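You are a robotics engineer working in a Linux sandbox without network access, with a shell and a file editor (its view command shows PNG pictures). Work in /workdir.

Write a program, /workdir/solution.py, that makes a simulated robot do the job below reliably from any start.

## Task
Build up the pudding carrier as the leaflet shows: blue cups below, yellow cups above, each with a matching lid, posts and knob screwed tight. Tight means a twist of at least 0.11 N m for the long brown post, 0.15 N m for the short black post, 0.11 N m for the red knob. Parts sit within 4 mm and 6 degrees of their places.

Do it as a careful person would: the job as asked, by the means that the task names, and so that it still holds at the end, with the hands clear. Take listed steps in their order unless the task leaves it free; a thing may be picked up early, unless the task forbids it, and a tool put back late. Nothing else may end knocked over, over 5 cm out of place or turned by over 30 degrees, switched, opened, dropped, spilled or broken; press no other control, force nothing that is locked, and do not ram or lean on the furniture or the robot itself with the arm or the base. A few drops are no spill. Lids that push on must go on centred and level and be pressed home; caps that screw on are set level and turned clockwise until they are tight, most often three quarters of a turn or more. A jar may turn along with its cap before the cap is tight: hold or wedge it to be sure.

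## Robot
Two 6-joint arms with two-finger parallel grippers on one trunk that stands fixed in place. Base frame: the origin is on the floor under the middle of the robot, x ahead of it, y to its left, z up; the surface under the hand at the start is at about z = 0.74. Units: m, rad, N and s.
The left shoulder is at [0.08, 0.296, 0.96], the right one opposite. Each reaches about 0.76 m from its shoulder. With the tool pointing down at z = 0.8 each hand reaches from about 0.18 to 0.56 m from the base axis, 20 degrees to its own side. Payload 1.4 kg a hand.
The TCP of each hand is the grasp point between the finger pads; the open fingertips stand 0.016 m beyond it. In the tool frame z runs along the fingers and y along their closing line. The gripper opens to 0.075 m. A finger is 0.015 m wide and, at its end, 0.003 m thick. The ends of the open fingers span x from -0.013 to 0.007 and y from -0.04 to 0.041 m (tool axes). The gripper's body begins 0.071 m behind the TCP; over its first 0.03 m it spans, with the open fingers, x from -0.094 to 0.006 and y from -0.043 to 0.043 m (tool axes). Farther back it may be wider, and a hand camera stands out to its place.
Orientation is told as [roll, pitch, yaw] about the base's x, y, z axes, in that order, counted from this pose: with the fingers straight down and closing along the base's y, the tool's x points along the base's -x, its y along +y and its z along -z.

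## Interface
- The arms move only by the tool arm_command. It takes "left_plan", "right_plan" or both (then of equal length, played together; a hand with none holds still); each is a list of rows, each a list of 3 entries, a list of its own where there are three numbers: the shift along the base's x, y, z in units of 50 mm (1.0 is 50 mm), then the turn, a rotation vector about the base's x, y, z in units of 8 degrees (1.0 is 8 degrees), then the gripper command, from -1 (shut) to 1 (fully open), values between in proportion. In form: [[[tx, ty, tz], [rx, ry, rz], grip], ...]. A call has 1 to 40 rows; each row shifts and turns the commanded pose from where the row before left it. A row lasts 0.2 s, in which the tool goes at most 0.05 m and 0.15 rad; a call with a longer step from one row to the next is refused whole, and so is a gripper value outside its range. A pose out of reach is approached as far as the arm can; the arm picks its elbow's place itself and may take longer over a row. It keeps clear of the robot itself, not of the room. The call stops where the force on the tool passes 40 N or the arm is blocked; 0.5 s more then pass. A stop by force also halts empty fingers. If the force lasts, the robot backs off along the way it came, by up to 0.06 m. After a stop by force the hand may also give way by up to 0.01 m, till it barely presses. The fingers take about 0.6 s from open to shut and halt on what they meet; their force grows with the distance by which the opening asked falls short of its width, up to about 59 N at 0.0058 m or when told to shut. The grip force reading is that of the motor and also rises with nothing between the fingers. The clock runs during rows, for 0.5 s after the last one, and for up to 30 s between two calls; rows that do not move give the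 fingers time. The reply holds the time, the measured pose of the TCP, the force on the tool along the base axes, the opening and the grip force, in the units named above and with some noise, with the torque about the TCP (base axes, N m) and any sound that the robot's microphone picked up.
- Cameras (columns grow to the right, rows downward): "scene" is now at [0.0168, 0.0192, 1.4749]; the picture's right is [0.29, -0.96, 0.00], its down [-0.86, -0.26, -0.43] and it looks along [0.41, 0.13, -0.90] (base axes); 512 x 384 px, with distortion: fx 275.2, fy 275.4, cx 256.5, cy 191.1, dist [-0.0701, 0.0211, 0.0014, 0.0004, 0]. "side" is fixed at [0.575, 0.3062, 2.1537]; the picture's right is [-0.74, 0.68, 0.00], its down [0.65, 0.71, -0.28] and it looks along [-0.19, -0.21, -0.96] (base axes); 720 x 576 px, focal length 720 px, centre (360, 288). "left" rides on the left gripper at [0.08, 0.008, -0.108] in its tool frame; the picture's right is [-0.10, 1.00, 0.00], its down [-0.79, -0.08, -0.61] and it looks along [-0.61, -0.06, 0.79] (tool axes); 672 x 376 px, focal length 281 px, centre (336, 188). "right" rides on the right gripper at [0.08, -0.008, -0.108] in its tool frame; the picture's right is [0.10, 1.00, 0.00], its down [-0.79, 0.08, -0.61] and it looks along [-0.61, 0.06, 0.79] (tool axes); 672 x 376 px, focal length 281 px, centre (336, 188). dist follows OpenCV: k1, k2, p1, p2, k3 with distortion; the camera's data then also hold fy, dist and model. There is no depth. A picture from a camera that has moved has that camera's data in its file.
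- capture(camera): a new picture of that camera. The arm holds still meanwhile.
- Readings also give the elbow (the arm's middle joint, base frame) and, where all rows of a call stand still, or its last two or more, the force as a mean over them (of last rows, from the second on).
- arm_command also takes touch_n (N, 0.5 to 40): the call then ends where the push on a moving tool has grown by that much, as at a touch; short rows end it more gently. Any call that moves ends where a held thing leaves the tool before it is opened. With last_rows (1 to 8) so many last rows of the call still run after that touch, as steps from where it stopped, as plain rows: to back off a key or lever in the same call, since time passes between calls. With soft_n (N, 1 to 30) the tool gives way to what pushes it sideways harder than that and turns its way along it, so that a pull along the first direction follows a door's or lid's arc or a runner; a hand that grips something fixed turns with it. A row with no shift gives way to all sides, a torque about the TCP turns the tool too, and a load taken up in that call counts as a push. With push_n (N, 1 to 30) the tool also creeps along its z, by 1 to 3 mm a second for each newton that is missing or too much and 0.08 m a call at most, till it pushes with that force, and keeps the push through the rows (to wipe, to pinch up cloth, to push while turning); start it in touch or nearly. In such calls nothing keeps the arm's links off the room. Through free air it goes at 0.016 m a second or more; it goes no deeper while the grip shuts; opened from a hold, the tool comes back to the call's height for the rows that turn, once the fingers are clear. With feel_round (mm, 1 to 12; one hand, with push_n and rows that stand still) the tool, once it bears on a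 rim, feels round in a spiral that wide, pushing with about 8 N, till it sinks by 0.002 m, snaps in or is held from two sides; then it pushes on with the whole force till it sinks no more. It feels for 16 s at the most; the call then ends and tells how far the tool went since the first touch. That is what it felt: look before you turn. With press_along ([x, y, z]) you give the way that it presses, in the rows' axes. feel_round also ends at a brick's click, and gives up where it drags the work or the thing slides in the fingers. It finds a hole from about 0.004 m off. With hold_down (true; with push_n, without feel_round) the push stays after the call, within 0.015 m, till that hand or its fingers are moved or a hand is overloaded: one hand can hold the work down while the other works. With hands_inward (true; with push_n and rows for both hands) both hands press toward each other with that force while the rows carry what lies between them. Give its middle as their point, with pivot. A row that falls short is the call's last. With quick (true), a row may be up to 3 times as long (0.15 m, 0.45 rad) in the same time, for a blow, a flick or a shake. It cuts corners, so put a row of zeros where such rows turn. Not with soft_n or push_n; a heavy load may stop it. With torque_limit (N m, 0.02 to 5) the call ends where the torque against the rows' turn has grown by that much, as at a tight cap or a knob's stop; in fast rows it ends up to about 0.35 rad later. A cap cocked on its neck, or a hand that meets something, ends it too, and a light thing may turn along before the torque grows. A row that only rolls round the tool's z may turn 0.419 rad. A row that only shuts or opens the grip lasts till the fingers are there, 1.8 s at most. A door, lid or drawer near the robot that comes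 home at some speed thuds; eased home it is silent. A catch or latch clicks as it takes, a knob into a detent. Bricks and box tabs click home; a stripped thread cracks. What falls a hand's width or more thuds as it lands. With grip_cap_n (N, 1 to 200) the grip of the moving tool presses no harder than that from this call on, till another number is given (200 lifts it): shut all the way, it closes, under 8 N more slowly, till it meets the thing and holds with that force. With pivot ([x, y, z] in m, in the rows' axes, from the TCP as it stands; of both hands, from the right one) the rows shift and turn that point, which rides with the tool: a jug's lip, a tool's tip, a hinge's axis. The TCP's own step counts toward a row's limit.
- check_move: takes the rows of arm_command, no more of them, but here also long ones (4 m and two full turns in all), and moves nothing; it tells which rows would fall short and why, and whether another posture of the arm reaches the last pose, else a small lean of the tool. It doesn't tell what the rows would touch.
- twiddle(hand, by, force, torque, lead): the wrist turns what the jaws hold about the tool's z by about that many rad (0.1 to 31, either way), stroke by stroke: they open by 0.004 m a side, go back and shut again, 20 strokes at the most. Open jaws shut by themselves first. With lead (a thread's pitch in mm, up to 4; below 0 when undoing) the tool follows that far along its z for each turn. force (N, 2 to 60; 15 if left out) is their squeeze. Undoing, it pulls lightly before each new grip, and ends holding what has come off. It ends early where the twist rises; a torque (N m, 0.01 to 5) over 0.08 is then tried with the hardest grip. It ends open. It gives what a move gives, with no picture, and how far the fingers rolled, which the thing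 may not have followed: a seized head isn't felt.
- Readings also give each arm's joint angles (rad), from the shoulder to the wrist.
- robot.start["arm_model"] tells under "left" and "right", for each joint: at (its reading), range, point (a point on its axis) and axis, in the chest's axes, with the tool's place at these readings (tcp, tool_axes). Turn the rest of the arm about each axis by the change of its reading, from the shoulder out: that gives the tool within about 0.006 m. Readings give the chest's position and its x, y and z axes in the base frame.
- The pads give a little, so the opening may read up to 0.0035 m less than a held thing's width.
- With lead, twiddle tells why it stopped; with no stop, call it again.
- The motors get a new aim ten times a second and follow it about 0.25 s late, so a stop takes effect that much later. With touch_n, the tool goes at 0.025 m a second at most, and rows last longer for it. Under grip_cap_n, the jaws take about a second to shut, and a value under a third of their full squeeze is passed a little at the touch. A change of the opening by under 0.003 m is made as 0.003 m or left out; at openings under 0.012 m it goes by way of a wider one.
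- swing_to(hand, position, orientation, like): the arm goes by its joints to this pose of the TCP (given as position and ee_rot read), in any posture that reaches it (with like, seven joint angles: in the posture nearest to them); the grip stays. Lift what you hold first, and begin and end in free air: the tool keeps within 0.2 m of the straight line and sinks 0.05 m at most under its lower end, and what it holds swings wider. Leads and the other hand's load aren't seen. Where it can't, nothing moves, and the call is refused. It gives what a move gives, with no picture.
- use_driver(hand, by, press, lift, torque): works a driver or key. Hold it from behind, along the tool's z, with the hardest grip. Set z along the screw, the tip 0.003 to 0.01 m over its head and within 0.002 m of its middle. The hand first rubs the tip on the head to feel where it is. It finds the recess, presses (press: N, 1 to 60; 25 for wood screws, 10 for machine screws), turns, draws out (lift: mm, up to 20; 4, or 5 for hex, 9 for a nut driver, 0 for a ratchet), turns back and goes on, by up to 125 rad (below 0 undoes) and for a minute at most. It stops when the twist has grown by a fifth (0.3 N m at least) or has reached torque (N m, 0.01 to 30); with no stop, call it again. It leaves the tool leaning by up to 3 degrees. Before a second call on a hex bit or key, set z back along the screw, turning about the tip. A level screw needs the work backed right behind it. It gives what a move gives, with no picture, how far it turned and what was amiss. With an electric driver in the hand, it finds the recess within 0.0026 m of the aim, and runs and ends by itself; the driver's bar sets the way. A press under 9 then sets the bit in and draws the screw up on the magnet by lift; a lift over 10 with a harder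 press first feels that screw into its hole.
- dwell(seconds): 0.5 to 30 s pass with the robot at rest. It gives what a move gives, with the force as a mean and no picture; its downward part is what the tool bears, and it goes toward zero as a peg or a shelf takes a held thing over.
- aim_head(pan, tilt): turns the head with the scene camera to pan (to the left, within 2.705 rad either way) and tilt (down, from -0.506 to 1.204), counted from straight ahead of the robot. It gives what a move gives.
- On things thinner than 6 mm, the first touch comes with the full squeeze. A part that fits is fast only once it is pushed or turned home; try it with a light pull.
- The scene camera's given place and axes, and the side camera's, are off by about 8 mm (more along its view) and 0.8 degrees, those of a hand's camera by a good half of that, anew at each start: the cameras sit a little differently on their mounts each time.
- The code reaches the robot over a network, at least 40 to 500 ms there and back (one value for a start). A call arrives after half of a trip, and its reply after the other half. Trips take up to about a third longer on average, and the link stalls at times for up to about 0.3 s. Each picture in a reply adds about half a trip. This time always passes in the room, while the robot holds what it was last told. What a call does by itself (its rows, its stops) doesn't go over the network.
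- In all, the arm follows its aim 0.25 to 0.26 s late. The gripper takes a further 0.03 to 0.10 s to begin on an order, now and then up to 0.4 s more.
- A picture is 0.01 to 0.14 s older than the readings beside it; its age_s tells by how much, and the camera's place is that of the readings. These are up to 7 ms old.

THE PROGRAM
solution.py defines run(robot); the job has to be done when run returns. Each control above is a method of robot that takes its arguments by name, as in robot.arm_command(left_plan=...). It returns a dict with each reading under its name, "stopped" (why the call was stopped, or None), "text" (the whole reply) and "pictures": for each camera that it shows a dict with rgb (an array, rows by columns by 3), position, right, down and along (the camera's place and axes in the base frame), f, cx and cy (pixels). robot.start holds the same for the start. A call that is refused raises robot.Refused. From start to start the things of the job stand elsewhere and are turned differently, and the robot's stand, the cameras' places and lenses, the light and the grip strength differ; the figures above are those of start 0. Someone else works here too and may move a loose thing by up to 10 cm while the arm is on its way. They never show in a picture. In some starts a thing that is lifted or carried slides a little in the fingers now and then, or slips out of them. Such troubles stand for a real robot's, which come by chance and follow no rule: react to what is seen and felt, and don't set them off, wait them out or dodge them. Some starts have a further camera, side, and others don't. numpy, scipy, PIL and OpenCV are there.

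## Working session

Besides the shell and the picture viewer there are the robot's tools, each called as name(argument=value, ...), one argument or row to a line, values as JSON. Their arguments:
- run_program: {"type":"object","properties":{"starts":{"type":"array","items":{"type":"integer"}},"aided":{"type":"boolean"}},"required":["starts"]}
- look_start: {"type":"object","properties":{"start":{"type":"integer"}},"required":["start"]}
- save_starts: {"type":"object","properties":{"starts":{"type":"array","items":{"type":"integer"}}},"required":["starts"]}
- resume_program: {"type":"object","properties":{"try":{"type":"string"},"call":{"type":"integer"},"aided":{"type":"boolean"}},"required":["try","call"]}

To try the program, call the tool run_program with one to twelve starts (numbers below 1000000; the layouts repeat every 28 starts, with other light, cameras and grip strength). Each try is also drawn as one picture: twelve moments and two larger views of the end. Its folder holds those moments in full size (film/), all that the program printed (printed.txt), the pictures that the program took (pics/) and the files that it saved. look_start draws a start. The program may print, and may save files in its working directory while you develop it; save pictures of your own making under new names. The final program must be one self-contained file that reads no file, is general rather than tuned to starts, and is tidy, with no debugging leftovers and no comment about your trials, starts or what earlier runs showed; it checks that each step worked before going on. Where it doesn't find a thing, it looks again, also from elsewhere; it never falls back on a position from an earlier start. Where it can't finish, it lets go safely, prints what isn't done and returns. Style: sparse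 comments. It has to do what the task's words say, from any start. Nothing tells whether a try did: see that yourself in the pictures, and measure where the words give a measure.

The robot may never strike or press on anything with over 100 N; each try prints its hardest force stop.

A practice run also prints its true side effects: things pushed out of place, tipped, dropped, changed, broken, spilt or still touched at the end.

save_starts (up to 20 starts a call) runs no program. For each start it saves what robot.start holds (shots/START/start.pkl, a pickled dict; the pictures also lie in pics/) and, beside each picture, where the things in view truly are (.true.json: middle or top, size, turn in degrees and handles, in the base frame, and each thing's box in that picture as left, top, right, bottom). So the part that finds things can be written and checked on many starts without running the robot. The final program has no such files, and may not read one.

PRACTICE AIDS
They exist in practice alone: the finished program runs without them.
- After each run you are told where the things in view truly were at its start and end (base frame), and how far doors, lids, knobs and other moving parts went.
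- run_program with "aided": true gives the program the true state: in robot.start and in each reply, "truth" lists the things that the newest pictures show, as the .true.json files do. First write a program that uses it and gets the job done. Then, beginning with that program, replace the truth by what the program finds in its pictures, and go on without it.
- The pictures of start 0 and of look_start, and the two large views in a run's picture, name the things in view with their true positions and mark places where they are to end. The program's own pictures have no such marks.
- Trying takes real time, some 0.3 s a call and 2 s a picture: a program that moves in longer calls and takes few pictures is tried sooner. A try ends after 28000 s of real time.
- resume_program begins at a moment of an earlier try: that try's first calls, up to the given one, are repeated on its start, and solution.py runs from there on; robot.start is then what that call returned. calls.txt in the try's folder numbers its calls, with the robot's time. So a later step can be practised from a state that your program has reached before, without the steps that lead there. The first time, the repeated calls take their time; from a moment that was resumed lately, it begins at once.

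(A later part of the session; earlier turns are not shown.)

run_program(
  starts=[104,106,107,108,112,113,114,115,116,117,118,119],
  aided=true,
)

```text
start 104: the program ran to its end; ended at 1577 s after 889 calls; force stops 0; side effects: none; picture: runs/027_start104/film.png
truly, at the start (base frame, m): upper tier middle [0.523, -0.373, 0.764], turned -20.0 degrees; blue pudding cup middle [0.609, 0.049, 0.775], turned 154.0 degrees; blue cup lid middle [0.387, 0.145, 0.767], turned -89.0 degrees; blue pudding cup middle [0.502, 0.051, 0.775], turned 175.0 degrees; blue cup lid middle [0.43, 0.034, 0.767], turned -85.0 degrees; blue pudding cup middle [0.327, -0.233, 0.775], turned -50.0 degrees; blue cup lid middle [0.359, -0.337, 0.767], turned -90.0 degrees; yellow pudding cup middle [0.546, 0.155, 0.775], turned 17.0 degrees; yellow cup lid middle [0.301, 0.143, 0.767], turned 176.0 degrees; yellow pudding cup middle [0.605, 0.298, 0.769], turned 51.0 degrees; yellow cup lid middle [0.417, 0.247, 0.767], turned -38.0 degrees; yellow pudding cup middle [0.332, -0.09, 0.775], turned 68.0 degrees; yellow cup lid middle [0.332, -0.461, 0.767], turned 156.0 degrees; long brown post middle [0.341, -0.002, 0.767], turned 63.0 degrees; short black post middle [0.283, -0.347, 0.758], turned 132.0 degrees; red knob middle [0.5, -0.222, 0.767], turned 12.0 degrees
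truly, at the end (base frame, m): upper tier middle [0.48, -0.101, 0.849], turned -89.0 degrees; blue pudding cup middle [0.424, -0.101, 0.788], turned 165.0 degrees; blue cup lid middle [0.507, -0.054, 0.816], turned -118.0 degrees; blue pudding cup middle [0.506, -0.148, 0.788], turned -155.0 degrees; blue cup lid middle [0.505, -0.148, 0.816], turned 91.0 degrees; blue pudding cup middle [0.506, -0.054, 0.788], turned 60.0 degrees; blue cup lid middle [0.424, -0.1, 0.816], turned -90.0 degrees; yellow pudding cup middle [0.507, -0.146, 0.863], turned -17.0 degrees; yellow cup lid middle [0.506, -0.056, 0.891], turned 71.0 degrees; yellow pudding cup middle [0.426, -0.101, 0.863], turned -49.0 degrees; yellow cup lid middle [0.427, -0.102, 0.891], turned 2.0 degrees; yellow pudding cup middle [0.506, -0.056, 0.863], turned 113.0 degrees; yellow cup lid middle [0.507, -0.146, 0.891], turned 116.0 degrees; long brown post middle [0.479, -0.101, 0.819], turned -137.0 degrees; short black post middle [0.479, -0.101, 0.897], turned -120.0 degrees; red knob middle [0.479, -0.101, 0.936], turned -33.0 degrees
The pudding carrier is built.

start 106: the program ran to its end; ended at 1541 s after 848 calls; force stops 0; side effects: none; picture: runs/027_start106/film.png
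truly, at the start (base frame, m): upper tier middle [0.569, -0.335, 0.764], turned -90.0 degrees; blue pudding cup middle [0.567, 0.058, 0.775], turned 54.0 degrees; blue cup lid middle [0.495, 0.221, 0.767], turned 119.0 degrees; blue pudding cup middle [0.384, -0.071, 0.775], turned 57.0 degrees; blue cup lid middle [0.424, 0.044, 0.767], turned 125.0 degrees; blue pudding cup middle [0.409, -0.25, 0.775], turned -90.0 degrees; blue cup lid middle [0.375, -0.411, 0.767], turned 29.0 degrees; yellow pudding cup middle [0.609, 0.137, 0.775], turned -90.0 degrees; yellow cup lid middle [0.393, 0.187, 0.767], turned -34.0 degrees; yellow pudding cup middle [0.685, 0.232, 0.769], turned 76.0 degrees; yellow cup lid middle [0.386, 0.291, 0.762], turned -81.0 degrees; yellow pudding cup middle [0.71, -0.047, 0.767], turned -92.0 degrees; yellow cup lid middle [0.412, -0.492, 0.762], turned 82.0 degrees; long brown post middle [0.457, -0.315, 0.767], turned -11.0 degrees; short black post middle [0.495, 0.024, 0.766], turned -30.0 degrees; red knob middle [0.4, -0.185, 0.767], turned 137.0 degrees
truly, at the end (base frame, m): upper tier middle [0.528, -0.1, 0.849], turned -88.0 degrees; blue pudding cup middle [0.473, -0.1, 0.788], turned 84.0 degrees; blue cup lid middle [0.472, -0.1, 0.816], turned 144.0 degrees; blue pudding cup middle [0.556, -0.053, 0.788], turned -27.0 degrees; blue cup lid middle [0.557, -0.052, 0.816], turned -171.0 degrees; blue pudding cup middle [0.555, -0.146, 0.788], turned 146.0 degrees; yellow pudding cup middle [0.553, -0.054, 0.863], turned -77.0 degrees; yellow cup lid middle [0.559, -0.145, 0.891], turned -77.0 degrees; yellow pudding cup middle [0.475, -0.101, 0.863], turned 32.0 degrees; yellow cup lid middle [0.475, -0.102, 0.891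], turned 146.0 degrees; yellow pudding cup middle [0.558, -0.145, 0.863], turned -130.0 degrees; yellow cup lid middle [0.554, -0.053, 0.891], turned -160.0 degrees; long brown post middle [0.528, -0.1, 0.819], turned -61.0 degrees; short black post middle [0.528, -0.1, 0.897], turned 83.0 degrees; red knob middle [0.528, -0.1, 0.936], turned 102.0 degrees; ash pastry board middle [0.509, -0.1, 0.747], turned -90.0 degrees
The pudding carrier is built.

start 107: the program ran to its end; ended at 1641 s after 936 calls; force stops 0; side effects: none; picture: runs/027_start107/film.png
truly, at the start (base frame, m): upper tier middle [0.461, -0.246, 0.764], turned 83.0 degrees; blue pudding cup middle [0.553, 0.139, 0.775], turned 178.0 degrees; blue cup lid middle [0.384, 0.37, 0.767], turned -70.0 degrees; blue pudding cup middle [0.443, 0.246, 0.775], turned 3.0 degrees; blue cup lid middle [0.256, 0.085, 0.767], turned -153.0 degrees; blue pudding cup middle [0.31, -0.16, 0.775], turned -162.0 degrees; blue cup lid middle [0.309, -0.237, 0.767], turned -90.0 degrees; yellow pudding cup middle [0.563, 0.229, 0.775], turned 111.0 degrees; yellow cup lid middle [0.309, 0.237, 0.767], turned -90.0 degrees; yellow pudding cup middle [0.514, 0.34, 0.775], turned 26.0 degrees; yellow cup lid middle [0.283, 0.359, 0.767], turned 109.0 degrees; yellow pudding cup middle [0.408, 0.135, 0.775], turned 83.0 degrees; yellow cup lid middle [0.296, -0.319, 0.767], turned 22.0 degrees; long brown post middle [0.214, 0.187, 0.753], turned 176.0 degrees; short black post middle [0.552, 0.067, 0.765], turned 73.0 degrees; red knob middle [0.303, -0.462, 0.756], turned 32.0 degrees
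truly, at the end (base frame, m): upper tier middle [0.428, 0.001, 0.849], turned 31.0 degrees; blue pudding cup middle [0.375, 0.0, 0.788], turned 31.0 degrees; blue cup lid middle [0.456, 0.046, 0.816], turned -40.0 degrees; blue pudding cup middle [0.456, -0.047, 0.788], turned 68.0 degrees; blue cup lid middle [0.375, 0.0, 0.816], turned 147.0 degrees; blue pudding cup middle [0.455, 0.046, 0.788], turned 138.0 degrees; blue cup lid middle [0.455, -0.046, 0.816], turned -120.0 degrees; yellow pudding cup middle [0.376, -0.001, 0.863], turned 81.0 degrees; yellow cup lid middle [0.457, -0.047, 0.891], turned 169.0 degrees; yellow pudding cup middle [0.455, 0.046, 0.863], turned -123.0 degrees; yellow cup lid middle [0.455, 0.046, 0.891], turned 150.0 degrees; yellow pudding cup middle [0.456, -0.046, 0.863], turned 121.0 degrees; yellow cup lid middle [0.377, -0.001, 0.891], turned 127.0 degrees; long brown post middle [0.429, 0.0, 0.819], turned 51.0 degrees; short black post middle [0.429, 0.0, 0.897], turned -56.0 degrees; red knob middle [0.429, 0.0, 0.936], turned 73.0 degrees
Setback: the grip missed the long post
Setback: the knob doesn't go over its stud
The pudding carrier is built.

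start 108: the program ran to its end; ended at 1774 s after 877 calls; force stops 0; side effects: none; picture: runs/027_start108/film.png
truly, at the start (base frame, m): upper tier middle [0.519, -0.185, 0.764], turned -90.0 degrees; blue pudding cup middle [0.635, 0.108, 0.769], turned -122.0 degrees; blue cup lid middle [0.437, 0.442, 0.762], turned -12.0 degrees; blue pudding cup middle [0.478, 0.272, 0.775], turned -85.0 degrees; blue cup lid middle [0.322, 0.178, 0.767], turned 99.0 degrees; blue pudding cup middle [0.32, -0.085, 0.775], turned -125.0 degrees; blue cup lid middle [0.37, -0.196, 0.767], turned 117.0 degrees; yellow pudding cup middle [0.59, 0.318, 0.775], turned 93.0 degrees; yellow cup lid middle [0.397, 0.291, 0.767], turned -128.0 degrees; yellow pudding cup middle [0.599, 0.447, 0.769], turned -75.0 degrees; yellow cup lid middle [0.326, 0.379, 0.767], turned -24.0 degrees; yellow pudding cup middle [0.594, 0.204, 0.775], turned -25.0 degrees; yellow cup lid middle [0.336, -0.314, 0.767], turned 56.0 degrees; long brown post middle [0.393, 0.189, 0.767], turned -162.0 degrees; short black post middle [0.358, 0.088, 0.766], turned 35.0 degrees; red knob middle [0.339, -0.01, 0.767], turned -90.0 degrees
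truly, at the end (base frame, m): upper tier middle [0.479, 0.051, 0.849], turned 28.0 degrees; blue pudding cup middle [0.426, 0.049, 0.788], turned -127.0 degrees; blue cup lid middle [0.427, 0.048, 0.816], turned -139.0 degrees; blue pudding cup middle [0.507, 0.004, 0.788], turned 156.0 degrees; blue cup lid middle [0.507, 0.097, 0.816], turned 13.0 degrees; blue pudding cup middle [0.506, 0.097, 0.788], turned 50.0 degrees; blue cup lid middle [0.506, 0.004, 0.816], turned -179.0 degrees; yellow pudding cup middle [0.426, 0.052, 0.863], turned 60.0 degrees; yellow cup lid middle [0.427, 0.051, 0.891], turned -116.0 degrees; yellow pudding cup middle [0.51, 0.096, 0.863], turned -141.0 degrees; yellow cup lid middle [0.505, 0.002, 0.891], turned 3.0 degrees; yellow pudding cup middle [0.505, 0.003, 0.863], turned -58.0 degrees; yellow cup lid middle [0.511, 0.096, 0.891], turned 39.0 degrees; long brown post middle [0.479, 0.051, 0.819], turned -157.0 degrees; short black post middle [0.479, 0.051, 0.897], turned 64.0 degrees; red knob middle [0.479, 0.051, 0.936], turned -159.0 degrees
Setback: the left arm stopped: stopped in row 3 (left hand): the held thing left the tool; the commanded pose is now the measured one
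Setback: the blue cup has slipped from the fingers
The pudding carrier is built.

start 112: the program ran to its end; ended at 1598 s after 874 calls; force stops 0; side effects: none; picture: runs/027_start112/film.png
truly, at the start (base frame, m): upper tier middle [0.457, -0.136, 0.764], turned -91.0 degrees; blue pudding cup middle [0.459, 0.25, 0.775], turned -90.0 degrees; blue cup lid middle [0.34, 0.452, 0.767], turned -143.0 degrees; blue pudding cup middle [0.359, 0.337, 0.775], turned -90.0 degrees; blue cup lid middle [0.529, 0.104, 0.763], turned 137.0 degrees; blue pudding cup middle [0.227, 0.008, 0.775], turned 8.0 degrees; blue cup lid middle [0.252, -0.07, 0.767], turned 91.0 degrees; yellow pudding cup middle [0.459, 0.337, 0.775], turned -90.0 degrees; yellow cup lid middle [0.249, 0.265, 0.767], turned -151.0 degrees; yellow pudding cup middle [0.475, 0.437, 0.775], turned 58.0 degrees; yellow cup lid middle [0.23, 0.449, 0.767], turned 139.0 degrees; yellow pudding cup middle [0.35, 0.259, 0.775], turned -56.0 degrees; yellow cup lid middle [0.28, -0.268, 0.767], turned 152.0 degrees; long brown post middle [0.236, 0.167, 0.767], turned 9.0 degrees; short black post middle [0.319, -0.168, 0.766], turned 94.0 degrees; red knob middle [0.334, -0.027, 0.767], turned 175.0 degrees
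truly, at the end (base frame, m): upper tier middle [0.378, 0.1, 0.849], turned -89.0 degrees; blue pudding cup middle [0.407, 0.054, 0.788], turned -124.0 degrees; blue cup lid middle [0.406, 0.055, 0.816], turned -165.0 degrees; blue pudding cup middle [0.325, 0.1, 0.788], turned 104.0 degrees; blue cup lid middle [0.325, 0.101, 0.816], turned 144.0 degrees; blue cup lid middle [0.404, 0.146, 0.816], turned 70.0 degrees; yellow pudding cup middle [0.404, 0.147, 0.863], turned -149.0 degrees; yellow cup lid middle [0.325, 0.098, 0.891], turned 159.0 degrees; yellow pudding cup middle [0.326, 0.098, 0.863], turned 22.0 degrees; yellow cup lid middle [0.407, 0.054, 0.891], turned 162.0 degrees; yellow pudding cup middle [0.406, 0.054, 0.863], turned -105.0 degrees; yellow cup lid middle [0.405, 0.148, 0.891], turned 128.0 degrees; long brown post middle [0.379, 0.1, 0.819], turned -83.0 degrees; short black post middle [0.379, 0.1, 0.897], turned 178.0 degrees; red knob middle [0.379, 0.1, 0.936], turned 132.0 degrees; carrier base middle [0.379, 0.1, 0.766], turned -89.0 degrees
Setback: the right arm stopped: stopped in row 1 (right hand): the held thing left the tool; the commanded pose is now the measured one
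Setback: the long post has slipped from the fingers
Setback: the left arm stopped: stopped in row 3 (left hand): the held thing left the tool; the commanded pose is now the measured one
The pudding carrier is built.

start 113: the program ran to its end; ended at 2196 s after 985 calls; force stops 0; side effects: none; picture: runs/027_start113/film.png
truly, at the start (base frame, m): upper tier middle [0.576, -0.191, 0.764], turned 158.0 degrees; blue pudding cup middle [0.667, 0.029, 0.775], turned 176.0 degrees; blue cup lid middle [0.53, 0.404, 0.767], turned -47.0 degrees; blue pudding cup middle [0.494, 0.298, 0.775], turned 155.0 degrees; blue cup lid middle [0.409, 0.2, 0.767], turned -90.0 degrees; blue pudding cup middle [0.354, 0.022, 0.775], turned 38.0 degrees; blue cup lid middle [0.409, -0.187, 0.767], turned -90.0 degrees; yellow pudding cup middle [0.633, 0.338, 0.775], turned 178.0 degrees; yellow cup lid middle [0.409, 0.287, 0.767], turned -90.0 degrees; yellow pudding cup middle [0.664, 0.447, 0.769], turned 158.0 degrees; yellow cup lid middle [0.594, 0.212, 0.767], turned -81.0 degrees; yellow pudding cup middle [0.687, 0.236, 0.769], turned 135.0 degrees; yellow cup lid middle [0.355, -0.277, 0.767], turned -67.0 degrees; long brown post middle [0.686, 0.122, 0.753], turned 0.0 degrees; short black post middle [0.352, 0.111, 0.766], turned -13.0 degrees; red knob middle [0.426, -0.248, 0.767], turned 87.0 degrees
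truly, at the end (base frame, m): upper tier middle [0.528, 0.05, 0.849], turned 149.0 degrees; blue pudding cup middle [0.475, 0.052, 0.788], turned 169.0 degrees; blue cup lid middle [0.559, 0.004, 0.816], turned -107.0 degrees; blue pudding cup middle [0.558, 0.004, 0.788], turned -115.0 degrees; blue cup lid middle [0.475, 0.052, 0.816], turned 13.0 degrees; blue pudding cup middle [0.556, 0.098, 0.788], turned -4.0 degrees; blue cup lid middle [0.557, 0.098, 0.816], turned -33.0 degrees; yellow pudding cup middle [0.556, 0.095, 0.863], turned 167.0 degrees; yellow cup lid middle [0.557, 0.094, 0.891], turned -127.0 degrees; yellow pudding cup middle [0.555, 0.004, 0.863], turned 96.0 degrees; yellow cup lid middle [0.475, 0.049, 0.891], turned -99.0 degrees; yellow pudding cup middle [0.474, 0.05, 0.863], turned 105.0 degrees; yellow cup lid middle [0.555, 0.005, 0.891], turned 42.0 degrees; long brown post middle [0.529, 0.051, 0.819], turned -51.0 degrees; short black post middle [0.529, 0.051, 0.897], turned 82.0 degrees; red knob middle [0.529, 0.051, 0.936], turned 170.0 degrees
Setback: the long post can't be gripped where it lies
Setback: the left arm stopped: stopped in row 7 (left hand): the held thing left the tool; the commanded pose is now the measured one
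The pudding carrier is built.

start 114: the program ran to its end; ended at 1781 s after 928 calls; force stops 0; side effects: none; picture: runs/027_start114/film.png
truly, at the start (base frame, m): upper tier middle [0.589, -0.258, 0.764], turned 12.0 degrees; blue pudding cup middle [0.712, 0.03, 0.767], turned 88.0 degrees; blue cup lid middle [0.501, 0.392, 0.762], turned 13.0 degrees; blue pudding cup middle [0.517, 0.238, 0.775], turned 83.0 degrees; blue cup lid middle [0.361, 0.13, 0.767], turned 64.0 degrees; blue pudding cup middle [0.383, -0.16, 0.775], turned 67.0 degrees; blue cup lid middle [0.376, -0.246, 0.767], turned 93.0 degrees; yellow pudding cup middle [0.629, 0.237, 0.775], turned 99.0 degrees; yellow cup lid middle [0.409, 0.237, 0.767], turned -90.0 degrees; yellow pudding cup middle [0.603, 0.342, 0.775], turned -59.0 degrees; yellow cup lid middle [0.338, 0.323, 0.762], turned -160.0 degrees; yellow pudding cup middle [0.46, 0.144, 0.775], turned 2.0 degrees; yellow cup lid middle [0.35, -0.377, 0.767], turned -149.0 degrees; long brown post middle [0.389, 0.06, 0.806], turned -90.0 degrees; short black post middle [0.405, -0.029, 0.766], turned -22.0 degrees; red knob middle [0.372, -0.086, 0.767], turned 0.0 degrees
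truly, at the end (base frame, m): upper tier middle [0.529, -0.001, 0.849], turned 33.0 degrees; blue pudding cup middle [0.475, -0.002, 0.788], turned 112.0 degrees; blue cup lid middle [0.474, -0.002, 0.816], turned -120.0 degrees; blue pudding cup middle [0.557, 0.045, 0.788], turned -65.0 degrees; blue cup lid middle [0.556, 0.044, 0.816], turned 142.0 degrees; blue pudding cup middle [0.56, -0.046, 0.788], turned 53.0 degrees; blue cup lid middle [0.56, -0.045, 0.816], turned 179.0 degrees; yellow pudding cup middle [0.475, -0.002, 0.863], turned 92.0 degrees; yellow cup lid middle [0.554, 0.045, 0.891], turned -43.0 degrees; yellow pudding cup middle [0.554, 0.046, 0.863], turned -1.0 degrees; yellow cup lid middle [0.475, -0.003, 0.891], turned 59.0 degrees; yellow pudding cup middle [0.558, -0.045, 0.863], turned -5.0 degrees; yellow cup lid middle [0.559, -0.044, 0.891], turned -77.0 degrees; long brown post middle [0.53, -0.001, 0.819], turned -23.0 degrees; short black post middle [0.53, -0.001, 0.897], turned -172.0 degrees; red knob middle [0.53, -0.001, 0.936], turned 15.0 degrees
Setback: the yellow cup can't be gripped where it lies
The pudding carrier is built.

start 115: the program ran to its end; ended at 2140 s after 953 calls; force stops 0; side effects: none; picture: runs/027_start115/film.png
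truly, at the start (base frame, m): upper tier middle [0.568, -0.399, 0.764], turned 92.0 degrees; blue pudding cup middle [0.588, 0.244, 0.775], turned 180.0 degrees; blue cup lid middle [0.589, 0.133, 0.767], turned 18.0 degrees; blue pudding cup middle [0.686, 0.107, 0.769], turned -133.0 degrees; blue cup lid middle [0.405, 0.135, 0.767], turned -7.0 degrees; blue pudding cup middle [0.544, -0.244, 0.775], turned -128.0 degrees; blue cup lid middle [0.412, -0.279, 0.767], turned -36.0 degrees; yellow pudding cup middle [0.686, -0.03, 0.769], turned 65.0 degrees; yellow cup lid middle [0.364, -0.097, 0.767], turned 143.0 degrees; yellow pudding cup middle [0.334, 0.233, 0.77], turned 97.0 degrees; yellow cup lid middle [0.428, 0.225, 0.767], turned -144.0 degrees; yellow pudding cup middle [0.494, 0.045, 0.775], turned 58.0 degrees; yellow cup lid middle [0.389, -0.442, 0.767], turned -55.0 degrees; long brown post middle [0.32, -0.285, 0.753], turned 175.0 degrees; short black post middle [0.34, -0.183, 0.76], turned 138.0 degrees; red knob middle [0.659, -0.112, 0.767], turned 48.0 degrees
truly, at the end (base frame, m): upper tier middle [0.529, -0.1, 0.849], turned 153.0 degrees; blue pudding cup middle [0.557, -0.147, 0.788], turned 180.0 degrees; blue cup lid middle [0.475, -0.102, 0.816], turned 47.0 degrees; blue pudding cup middle [0.475, -0.101, 0.788], turned -154.0 degrees; blue cup lid middle [0.556, -0.056, 0.816], turned -53.0 degrees; blue pudding cup middle [0.555, -0.055, 0.788], turned -63.0 degrees; yellow pudding cup middle [0.476, -0.103, 0.863], turned -44.0 degrees; yellow cup lid middle [0.556, -0.144, 0.891], turned 55.0 degrees; yellow pudding cup middle [0.553, -0.053, 0.863], turned -7.0 degrees; yellow cup lid middle [0.476, -0.104, 0.891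], turned -97.0 degrees; yellow pudding cup middle [0.556, -0.144, 0.863], turned 86.0 degrees; yellow cup lid middle [0.552, -0.053, 0.891], turned 62.0 degrees; long brown post middle [0.529, -0.1, 0.819], turned -81.0 degrees; short black post middle [0.529, -0.1, 0.897], turned 124.0 degrees; red knob middle [0.529, -0.1, 0.936], turned -8.0 degrees; ash pastry board middle [0.509, -0.1, 0.747], turned -90.0 degrees
Setback: the yellow cup has gone from its place
The pudding carrier is built.

start 116: the program ran to its end; ended at 2092 s after 984 calls; force stops 0; side effects: none; picture: runs/027_start116/film.png
truly, at the start (base frame, m): upper tier middle [0.519, -0.285, 0.764], turned -90.0 degrees; blue pudding cup middle [0.603, 0.152, 0.775], turned -120.0 degrees; blue cup lid middle [0.479, 0.342, 0.762], turned 174.0 degrees; blue pudding cup middle [0.437, 0.195, 0.775], turned -166.0 degrees; blue cup lid middle [0.287, 0.135, 0.762], turned 6.0 degrees; blue pudding cup middle [0.311, -0.178, 0.775], turned -169.0 degrees; blue cup lid middle [0.289, -0.257, 0.763], turned 81.0 degrees; yellow pudding cup middle [0.56, 0.244, 0.775], turned -166.0 degrees; yellow cup lid middle [0.325, 0.005, 0.767], turned -121.0 degrees; yellow pudding cup middle [0.582, 0.374, 0.767], turned 6.0 degrees; yellow cup lid middle [0.359, 0.274, 0.767], turned -90.0 degrees; yellow pudding cup middle [0.449, 0.106, 0.775], turned -125.0 degrees; yellow cup lid middle [0.3, -0.348, 0.767], turned 94.0 degrees; long brown post middle [0.645, -0.062, 0.757], turned 169.0 degrees; short black post middle [0.281, 0.189, 0.758], turned -130.0 degrees; red knob middle [0.339, -0.11, 0.767], turned -90.0 degrees
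truly, at the end (base frame, m): upper tier middle [0.479, -0.05, 0.849], turned -90.0 degrees; blue pudding cup middle [0.426, -0.051, 0.788], turned -106.0 degrees; blue cup lid middle [0.508, -0.097, 0.816], turned 84.0 degrees; blue pudding cup middle [0.506, -0.004, 0.788], turned -151.0 degrees; blue cup lid middle [0.428, -0.05, 0.816], turned -114.0 degrees; blue pudding cup middle [0.508, -0.097, 0.788], turned 140.0 degrees; blue cup lid middle [0.507, -0.005, 0.816], turned 179.0 degrees; yellow pudding cup middle [0.507, -0.097, 0.863], turned 169.0 degrees; yellow cup lid middle [0.508, -0.097, 0.891], turned -72.0 degrees; yellow pudding cup middle [0.427, -0.05, 0.863], turned -152.0 degrees; yellow cup lid middle [0.427, -0.051, 0.891], turned -138.0 degrees; yellow pudding cup middle [0.506, -0.005, 0.863], turned -37.0 degrees; yellow cup lid middle [0.507, -0.004, 0.891], turned -161.0 degrees; long brown post middle [0.479, -0.051, 0.819], turned -17.0 degrees; short black post middle [0.479, -0.051, 0.897], turned 39.0 degrees; red knob middle [0.479, -0.051, 0.936], turned -107.0 degrees
Setback: the blue lid can't be gripped where it lies
Setback: the blue lid can't be gripped where it lies
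Setback: the blue lid can't be gripped where it lies
Setback: the blue lid can't be gripped where it lies
Setback: the blue lid can't be gripped where it lies
Setback: the blue lid can't be gripped where it lies
Setback: the blue lid can't be gripped where it lies
Setback: the right arm stopped: stopped in row 4 (right hand): the held thing left the tool; the commanded pose is now the measured one
Setback: the yellow cup has slipped from the fingers
Setback: the yellow cup can't be gripped where it lies
Setback: the left arm stopped: stopped in row 4 (left hand): the held thing left the tool; the commanded pose is now the measured one
The pudding carrier is built.

start 117: the program ran to its end; ended at 1654 s after 972 calls; force stops 0; side effects: none; picture: runs/027_start117/film.png
truly, at the start (base frame, m): upper tier middle [0.569, -0.235, 0.764], turned -90.0 degrees; blue pudding cup middle [0.636, 0.144, 0.775], turned -86.0 degrees; blue cup lid middle [0.511, 0.371, 0.767], turned 144.0 degrees; blue pudding cup middle [0.507, 0.252, 0.775], turned -120.0 degrees; blue cup lid middle [0.409, 0.15, 0.767], turned -90.0 degrees; blue pudding cup middle [0.409, -0.15, 0.775], turned -90.0 degrees; blue cup lid middle [0.362, -0.256, 0.767], turned 3.0 degrees; yellow pudding cup middle [0.589, 0.235, 0.775], turned -99.0 degrees; yellow cup lid middle [0.362, 0.241, 0.767], turned -56.0 degrees; yellow pudding cup middle [0.657, 0.341, 0.775], turned -21.0 degrees; yellow cup lid middle [0.353, 0.332, 0.767], turned 62.0 degrees; yellow pudding cup middle [0.509, 0.15, 0.775], turned -90.0 degrees; yellow cup lid middle [0.466, -0.379, 0.767], turned 120.0 degrees; long brown post middle [0.32, 0.058, 0.753], turned 174.0 degrees; short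 black post middle [0.694, 0.077, 0.758], turned 56.0 degrees; red knob middle [0.379, -0.078, 0.767], turned 90.0 degrees
truly, at the end (base frame, m): upper tier middle [0.529, 0.0, 0.849], turned -90.0 degrees; blue pudding cup middle [0.475, -0.001, 0.788], turned -96.0 degrees; blue cup lid middle [0.56, -0.047, 0.816], turned 174.0 degrees; blue pudding cup middle [0.557, 0.045, 0.788], turned 105.0 degrees; blue cup lid middle [0.557, 0.045, 0.816], turned -179.0 degrees; blue pudding cup middle [0.559, -0.047, 0.788], turned 15.0 degrees; blue cup lid middle [0.474, -0.002, 0.816], turned 117.0 degrees; yellow pudding cup middle [0.555, 0.045, 0.863], turned -135.0 degrees; yellow cup lid middle [0.475, -0.002, 0.891], turned -133.0 degrees; yellow pudding cup middle [0.476, -0.002, 0.863], turned -56.0 degrees; yellow cup lid middle [0.555, 0.046, 0.891], turned 110.0 degrees; yellow pudding cup middle [0.555, -0.047, 0.863], turned -110.0 degrees; yellow cup lid middle [0.554, -0.047, 0.891], turned -126.0 degrees; long brown post middle [0.529, -0.001, 0.819], turned 100.0 degrees; short black post middle [0.529, -0.001, 0.897], turned -58.0 degrees; red knob middle [0.529, -0.001, 0.936], turned 39.0 degrees
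Setback: the blue lid doesn't sit in its place
Setback: the left arm stopped: stopped in row 8 (left hand): the held thing left the tool; the commanded pose is now the measured one
The pudding carrier is built.

start 118: the program ran to its end; ended at 1794 s after 892 calls; force stops 0; side effects: none; picture: runs/027_start118/film.png
truly, at the start (base frame, m): upper tier middle [0.519, -0.185, 0.764], turned -90.0 degrees; blue pudding cup middle [0.347, 0.245, 0.775], turned 7.0 degrees; blue cup lid middle [0.474, 0.394, 0.767], turned 158.0 degrees; blue pudding cup middle [0.585, 0.332, 0.775], turned 155.0 degrees; blue cup lid middle [0.499, 0.278, 0.767], turned -95.0 degrees; blue pudding cup middle [0.328, -0.159, 0.775], turned -178.0 degrees; blue cup lid middle [0.372, -0.289, 0.767], turned 47.0 degrees; yellow pudding cup middle [0.659, 0.111, 0.767], turned 104.0 degrees; yellow cup lid middle [0.376, 0.324, 0.767], turned -14.0 degrees; yellow pudding cup middle [0.568, 0.426, 0.775], turned 114.0 degrees; yellow cup lid middle [0.351, 0.425, 0.767], turned 6.0 degrees; yellow pudding cup middle [0.459, 0.2, 0.775], turned -90.0 degrees; yellow cup lid middle [0.469, -0.325, 0.767], turned 162.0 degrees; long brown post middle [0.272, 0.179, 0.757], turned 132.0 degrees; short black post middle [0.598, -0.038, 0.766], turned -118.0 degrees; red knob middle [0.356, 0.121, 0.767], turned -82.0 degrees
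truly, at the end (base frame, m): upper tier middle [0.479, 0.05, 0.849], turned -91.0 degrees; blue pudding cup middle [0.506, 0.097, 0.788], turned 80.0 degrees; blue cup lid middle [0.505, 0.005, 0.816], turned -163.0 degrees; blue pudding cup middle [0.426, 0.05, 0.788], turned 65.0 degrees; blue cup lid middle [0.507, 0.096, 0.816], turned -75.0 degrees; blue pudding cup middle [0.504, 0.004, 0.788], turned 176.0 degrees; blue cup lid middle [0.427, 0.051, 0.816], turned -177.0 degrees; yellow pudding cup middle [0.505, 0.005, 0.863], turned -139.0 degrees; yellow cup lid middle [0.508, 0.094, 0.891], turned -55.0 degrees; yellow pudding cup middle [0.426, 0.049, 0.863], turned 89.0 degrees; yellow cup lid middle [0.505, 0.003, 0.891], turned 30.0 degrees; yellow pudding cup middle [0.507, 0.095, 0.863], turned -7.0 degrees; yellow cup lid middle [0.426, 0.05, 0.891], turned -65.0 degrees; long brown post middle [0.479, 0.051, 0.819], turned -39.0 degrees; short black post middle [0.479, 0.051, 0.897], turned -50.0 degrees; red knob middle [0.479, 0.051, 0.936], turned -58.0 degrees
The pudding carrier is built.

start 119: the program ran to its end; ended at 1596 s after 869 calls; force stops 0; side effects: none; picture: runs/027_start119/film.png
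truly, at the start (base frame, m): upper tier middle [0.525, -0.219, 0.764], turned 96.0 degrees; blue pudding cup middle [0.553, 0.184, 0.775], turned -2.0 degrees; blue cup lid middle [0.464, 0.414, 0.767], turned -127.0 degrees; blue pudding cup middle [0.461, 0.33, 0.775], turned -95.0 degrees; blue cup lid middle [0.307, 0.206, 0.767], turned 127.0 degrees; blue pudding cup middle [0.314, -0.075, 0.775], turned -136.0 degrees; blue cup lid middle [0.305, -0.184, 0.767], turned -144.0 degrees; yellow pudding cup middle [0.592, 0.285, 0.775], turned -114.0 degrees; yellow cup lid middle [0.335, 0.294, 0.767], turned 117.0 degrees; yellow pudding cup middle [0.586, 0.375, 0.775], turned -81.0 degrees; yellow cup lid middle [0.303, 0.383, 0.767], turned 10.0 degrees; yellow pudding cup middle [0.419, 0.219, 0.775], turned 91.0 degrees; yellow cup lid middle [0.354, -0.318, 0.767], turned -7.0 degrees; long brown post middle [0.332, 0.087, 0.767], turned 31.0 degrees; short black post middle [0.34, 0.005, 0.766], turned 95.0 degrees; red knob middle [0.604, 0.061, 0.767], turned -54.0 degrees
truly, at the end (base frame, m): upper tier middle [0.478, 0.05, 0.849], turned 151.0 degrees; blue pudding cup middle [0.423, 0.05, 0.788], turned -174.0 degrees; blue cup lid middle [0.508, 0.003, 0.816], turned 160.0 degrees; blue pudding cup middle [0.506, 0.096, 0.788], turned -35.0 degrees; blue cup lid middle [0.423, 0.051, 0.816], turned 68.0 degrees; blue pudding cup middle [0.507, 0.003, 0.788], turned 159.0 degrees; yellow pudding cup middle [0.426, 0.048, 0.863], turned -133.0 degrees; yellow cup lid middle [0.506, 0.098, 0.891], turned 170.0 degrees; yellow pudding cup middle [0.506, 0.097, 0.863], turned -134.0 degrees; yellow cup lid middle [0.426, 0.048, 0.891],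 turned 52.0 degrees; yellow pudding cup middle [0.506, 0.006, 0.863], turned 4.0 degrees; yellow cup lid middle [0.505, 0.007, 0.891], turned 100.0 degrees; long brown post middle [0.479, 0.05, 0.819], turned -114.0 degrees; short black post middle [0.479, 0.05, 0.897], turned -117.0 degrees; red knob middle [0.479, 0.05, 0.936], turned -40.0 degrees
The pudding carrier is built.
```

```bash
cd /workdir && ls && wc -l src/*.py
```

```text
build.py
crop.py
e1.py
e2.py
e3.py
e4.py
e5.py
e6.py
ed.py
lib0.py
lint.py
m.py
m2.py
mont.py
o2.txt
old
pics
runs
shots
sol_025.py
solution.py
src
src019
src021
src022
src024
start0
stub.py
stub_post.py
t.py
t_aa.py
t_by.py
t_cal.py
t_cal2.py
t_cal3.py
t_cal3h.py
t_cal4.py
t_col.py
t_cp.py
t_fing.py
t_fit.py
t_fl.py
t_fr.py
t_fs.py
t_fs2.py
t_gh.py
t_hand.py
t_kin.py
t_mv.py
t_n1.py
t_n10.py
t_n2.py
t_n3.py
t_n4.py
t_n5.py
t_n6.py
t_n7.py
t_n8.py
t_n9.py
t_nd.py
t_or.py
t_ov.py
t_p1.py
t_p2.py
t_p3.py
t_p4.py
t_p5.py
t_replay19.py
t_rp.py
t_rp_old.py
t_sc.py
t_sc2.py
t_shapefit.py
t_shapes.py
t_st.py
t_th.py
t_tp.py
t_tq.py
t_tr.py
t_tt.py
t_ty.py
t_v1.py
t_v2.py
t_v3.py
t_v9.py
t_w.py
t_w1.py
t_w2.py
tools_dump.py
tools_dump2.py
v
    80 src/body.py
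    34 src/dev.py
    26 src/devlog.py
    16 src/devprobe.py
    15 src/devstate.py
    34 src/devview.py
    28 src/exp0.py
   213 src/geo.py
   130 src/geo_old.py
   160 src/handle.py
   289 src/job.py
   188 src/kin.py
   139 src/look.py
   170 src/move.py
    58 src/parts.py
   401 src/plan.py
   146 src/screw.py
   181 src/see.py
    94 src/see0.py
   534 src/world.py
  2936 total
```

```bash
cd /workdir && ls runs | tail -30; cat runs/027_start116/printed.txt | head -60; ls runs/027_start116
```

```text
025_start104
025_start105
025_start106
025_start107
025_start108
025_start109
025_start110
025_start111
025_start112
025_start113
026_start10
026_start102
026_start103
026_start106
026_start109
026_start110
026_start12
026_start6
027_start104
027_start106
027_start107
027_start108
027_start112
027_start113
027_start114
027_start115
027_start116
027_start117
027_start118
027_start119
Setback: the blue lid can't be gripped where it lies
Setback: the blue lid can't be gripped where it lies
Setback: the blue lid can't be gripped where it lies
Setback: the blue lid can't be gripped where it lies
Setback: the blue lid can't be gripped where it lies
Setback: the blue lid can't be gripped where it lies
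Setback: the blue lid can't be gripped where it lies
Setback: the right arm stopped: stopped in row 4 (right hand): the held thing left the tool; the commanded pose is now the measured one
Setback: the yellow cup has slipped from the fingers
Setback: the yellow cup can't be gripped where it lies
Setback: the left arm stopped: stopped in row 4 (left hand): the held thing left the tool; the commanded pose is now the measured one
The pudding carrier is built.
calls.txt
cp_0038.pkl
cp_0084.pkl
cp_0246.pkl
cp_0269.pkl
cp_0292.pkl
cp_0316.pkl
cp_0339.pkl
cp_0371.pkl
cp_0420.pkl
cp_0426.pkl
cp_0451.pkl
cp_0498.pkl
cp_0521.pkl
cp_0542.pkl
cp_0563.pkl
cp_0583.pkl
cp_0601.pkl
cp_0620.pkl
cp_0625.pkl
cp_0684.pkl
cp_0796.pkl
cp_0821.pkl
cp_0977.pkl
cp_0983.pkl
dev.txt
film
film.png
log.pkl
o
pics
printed.txt
solution.py
```

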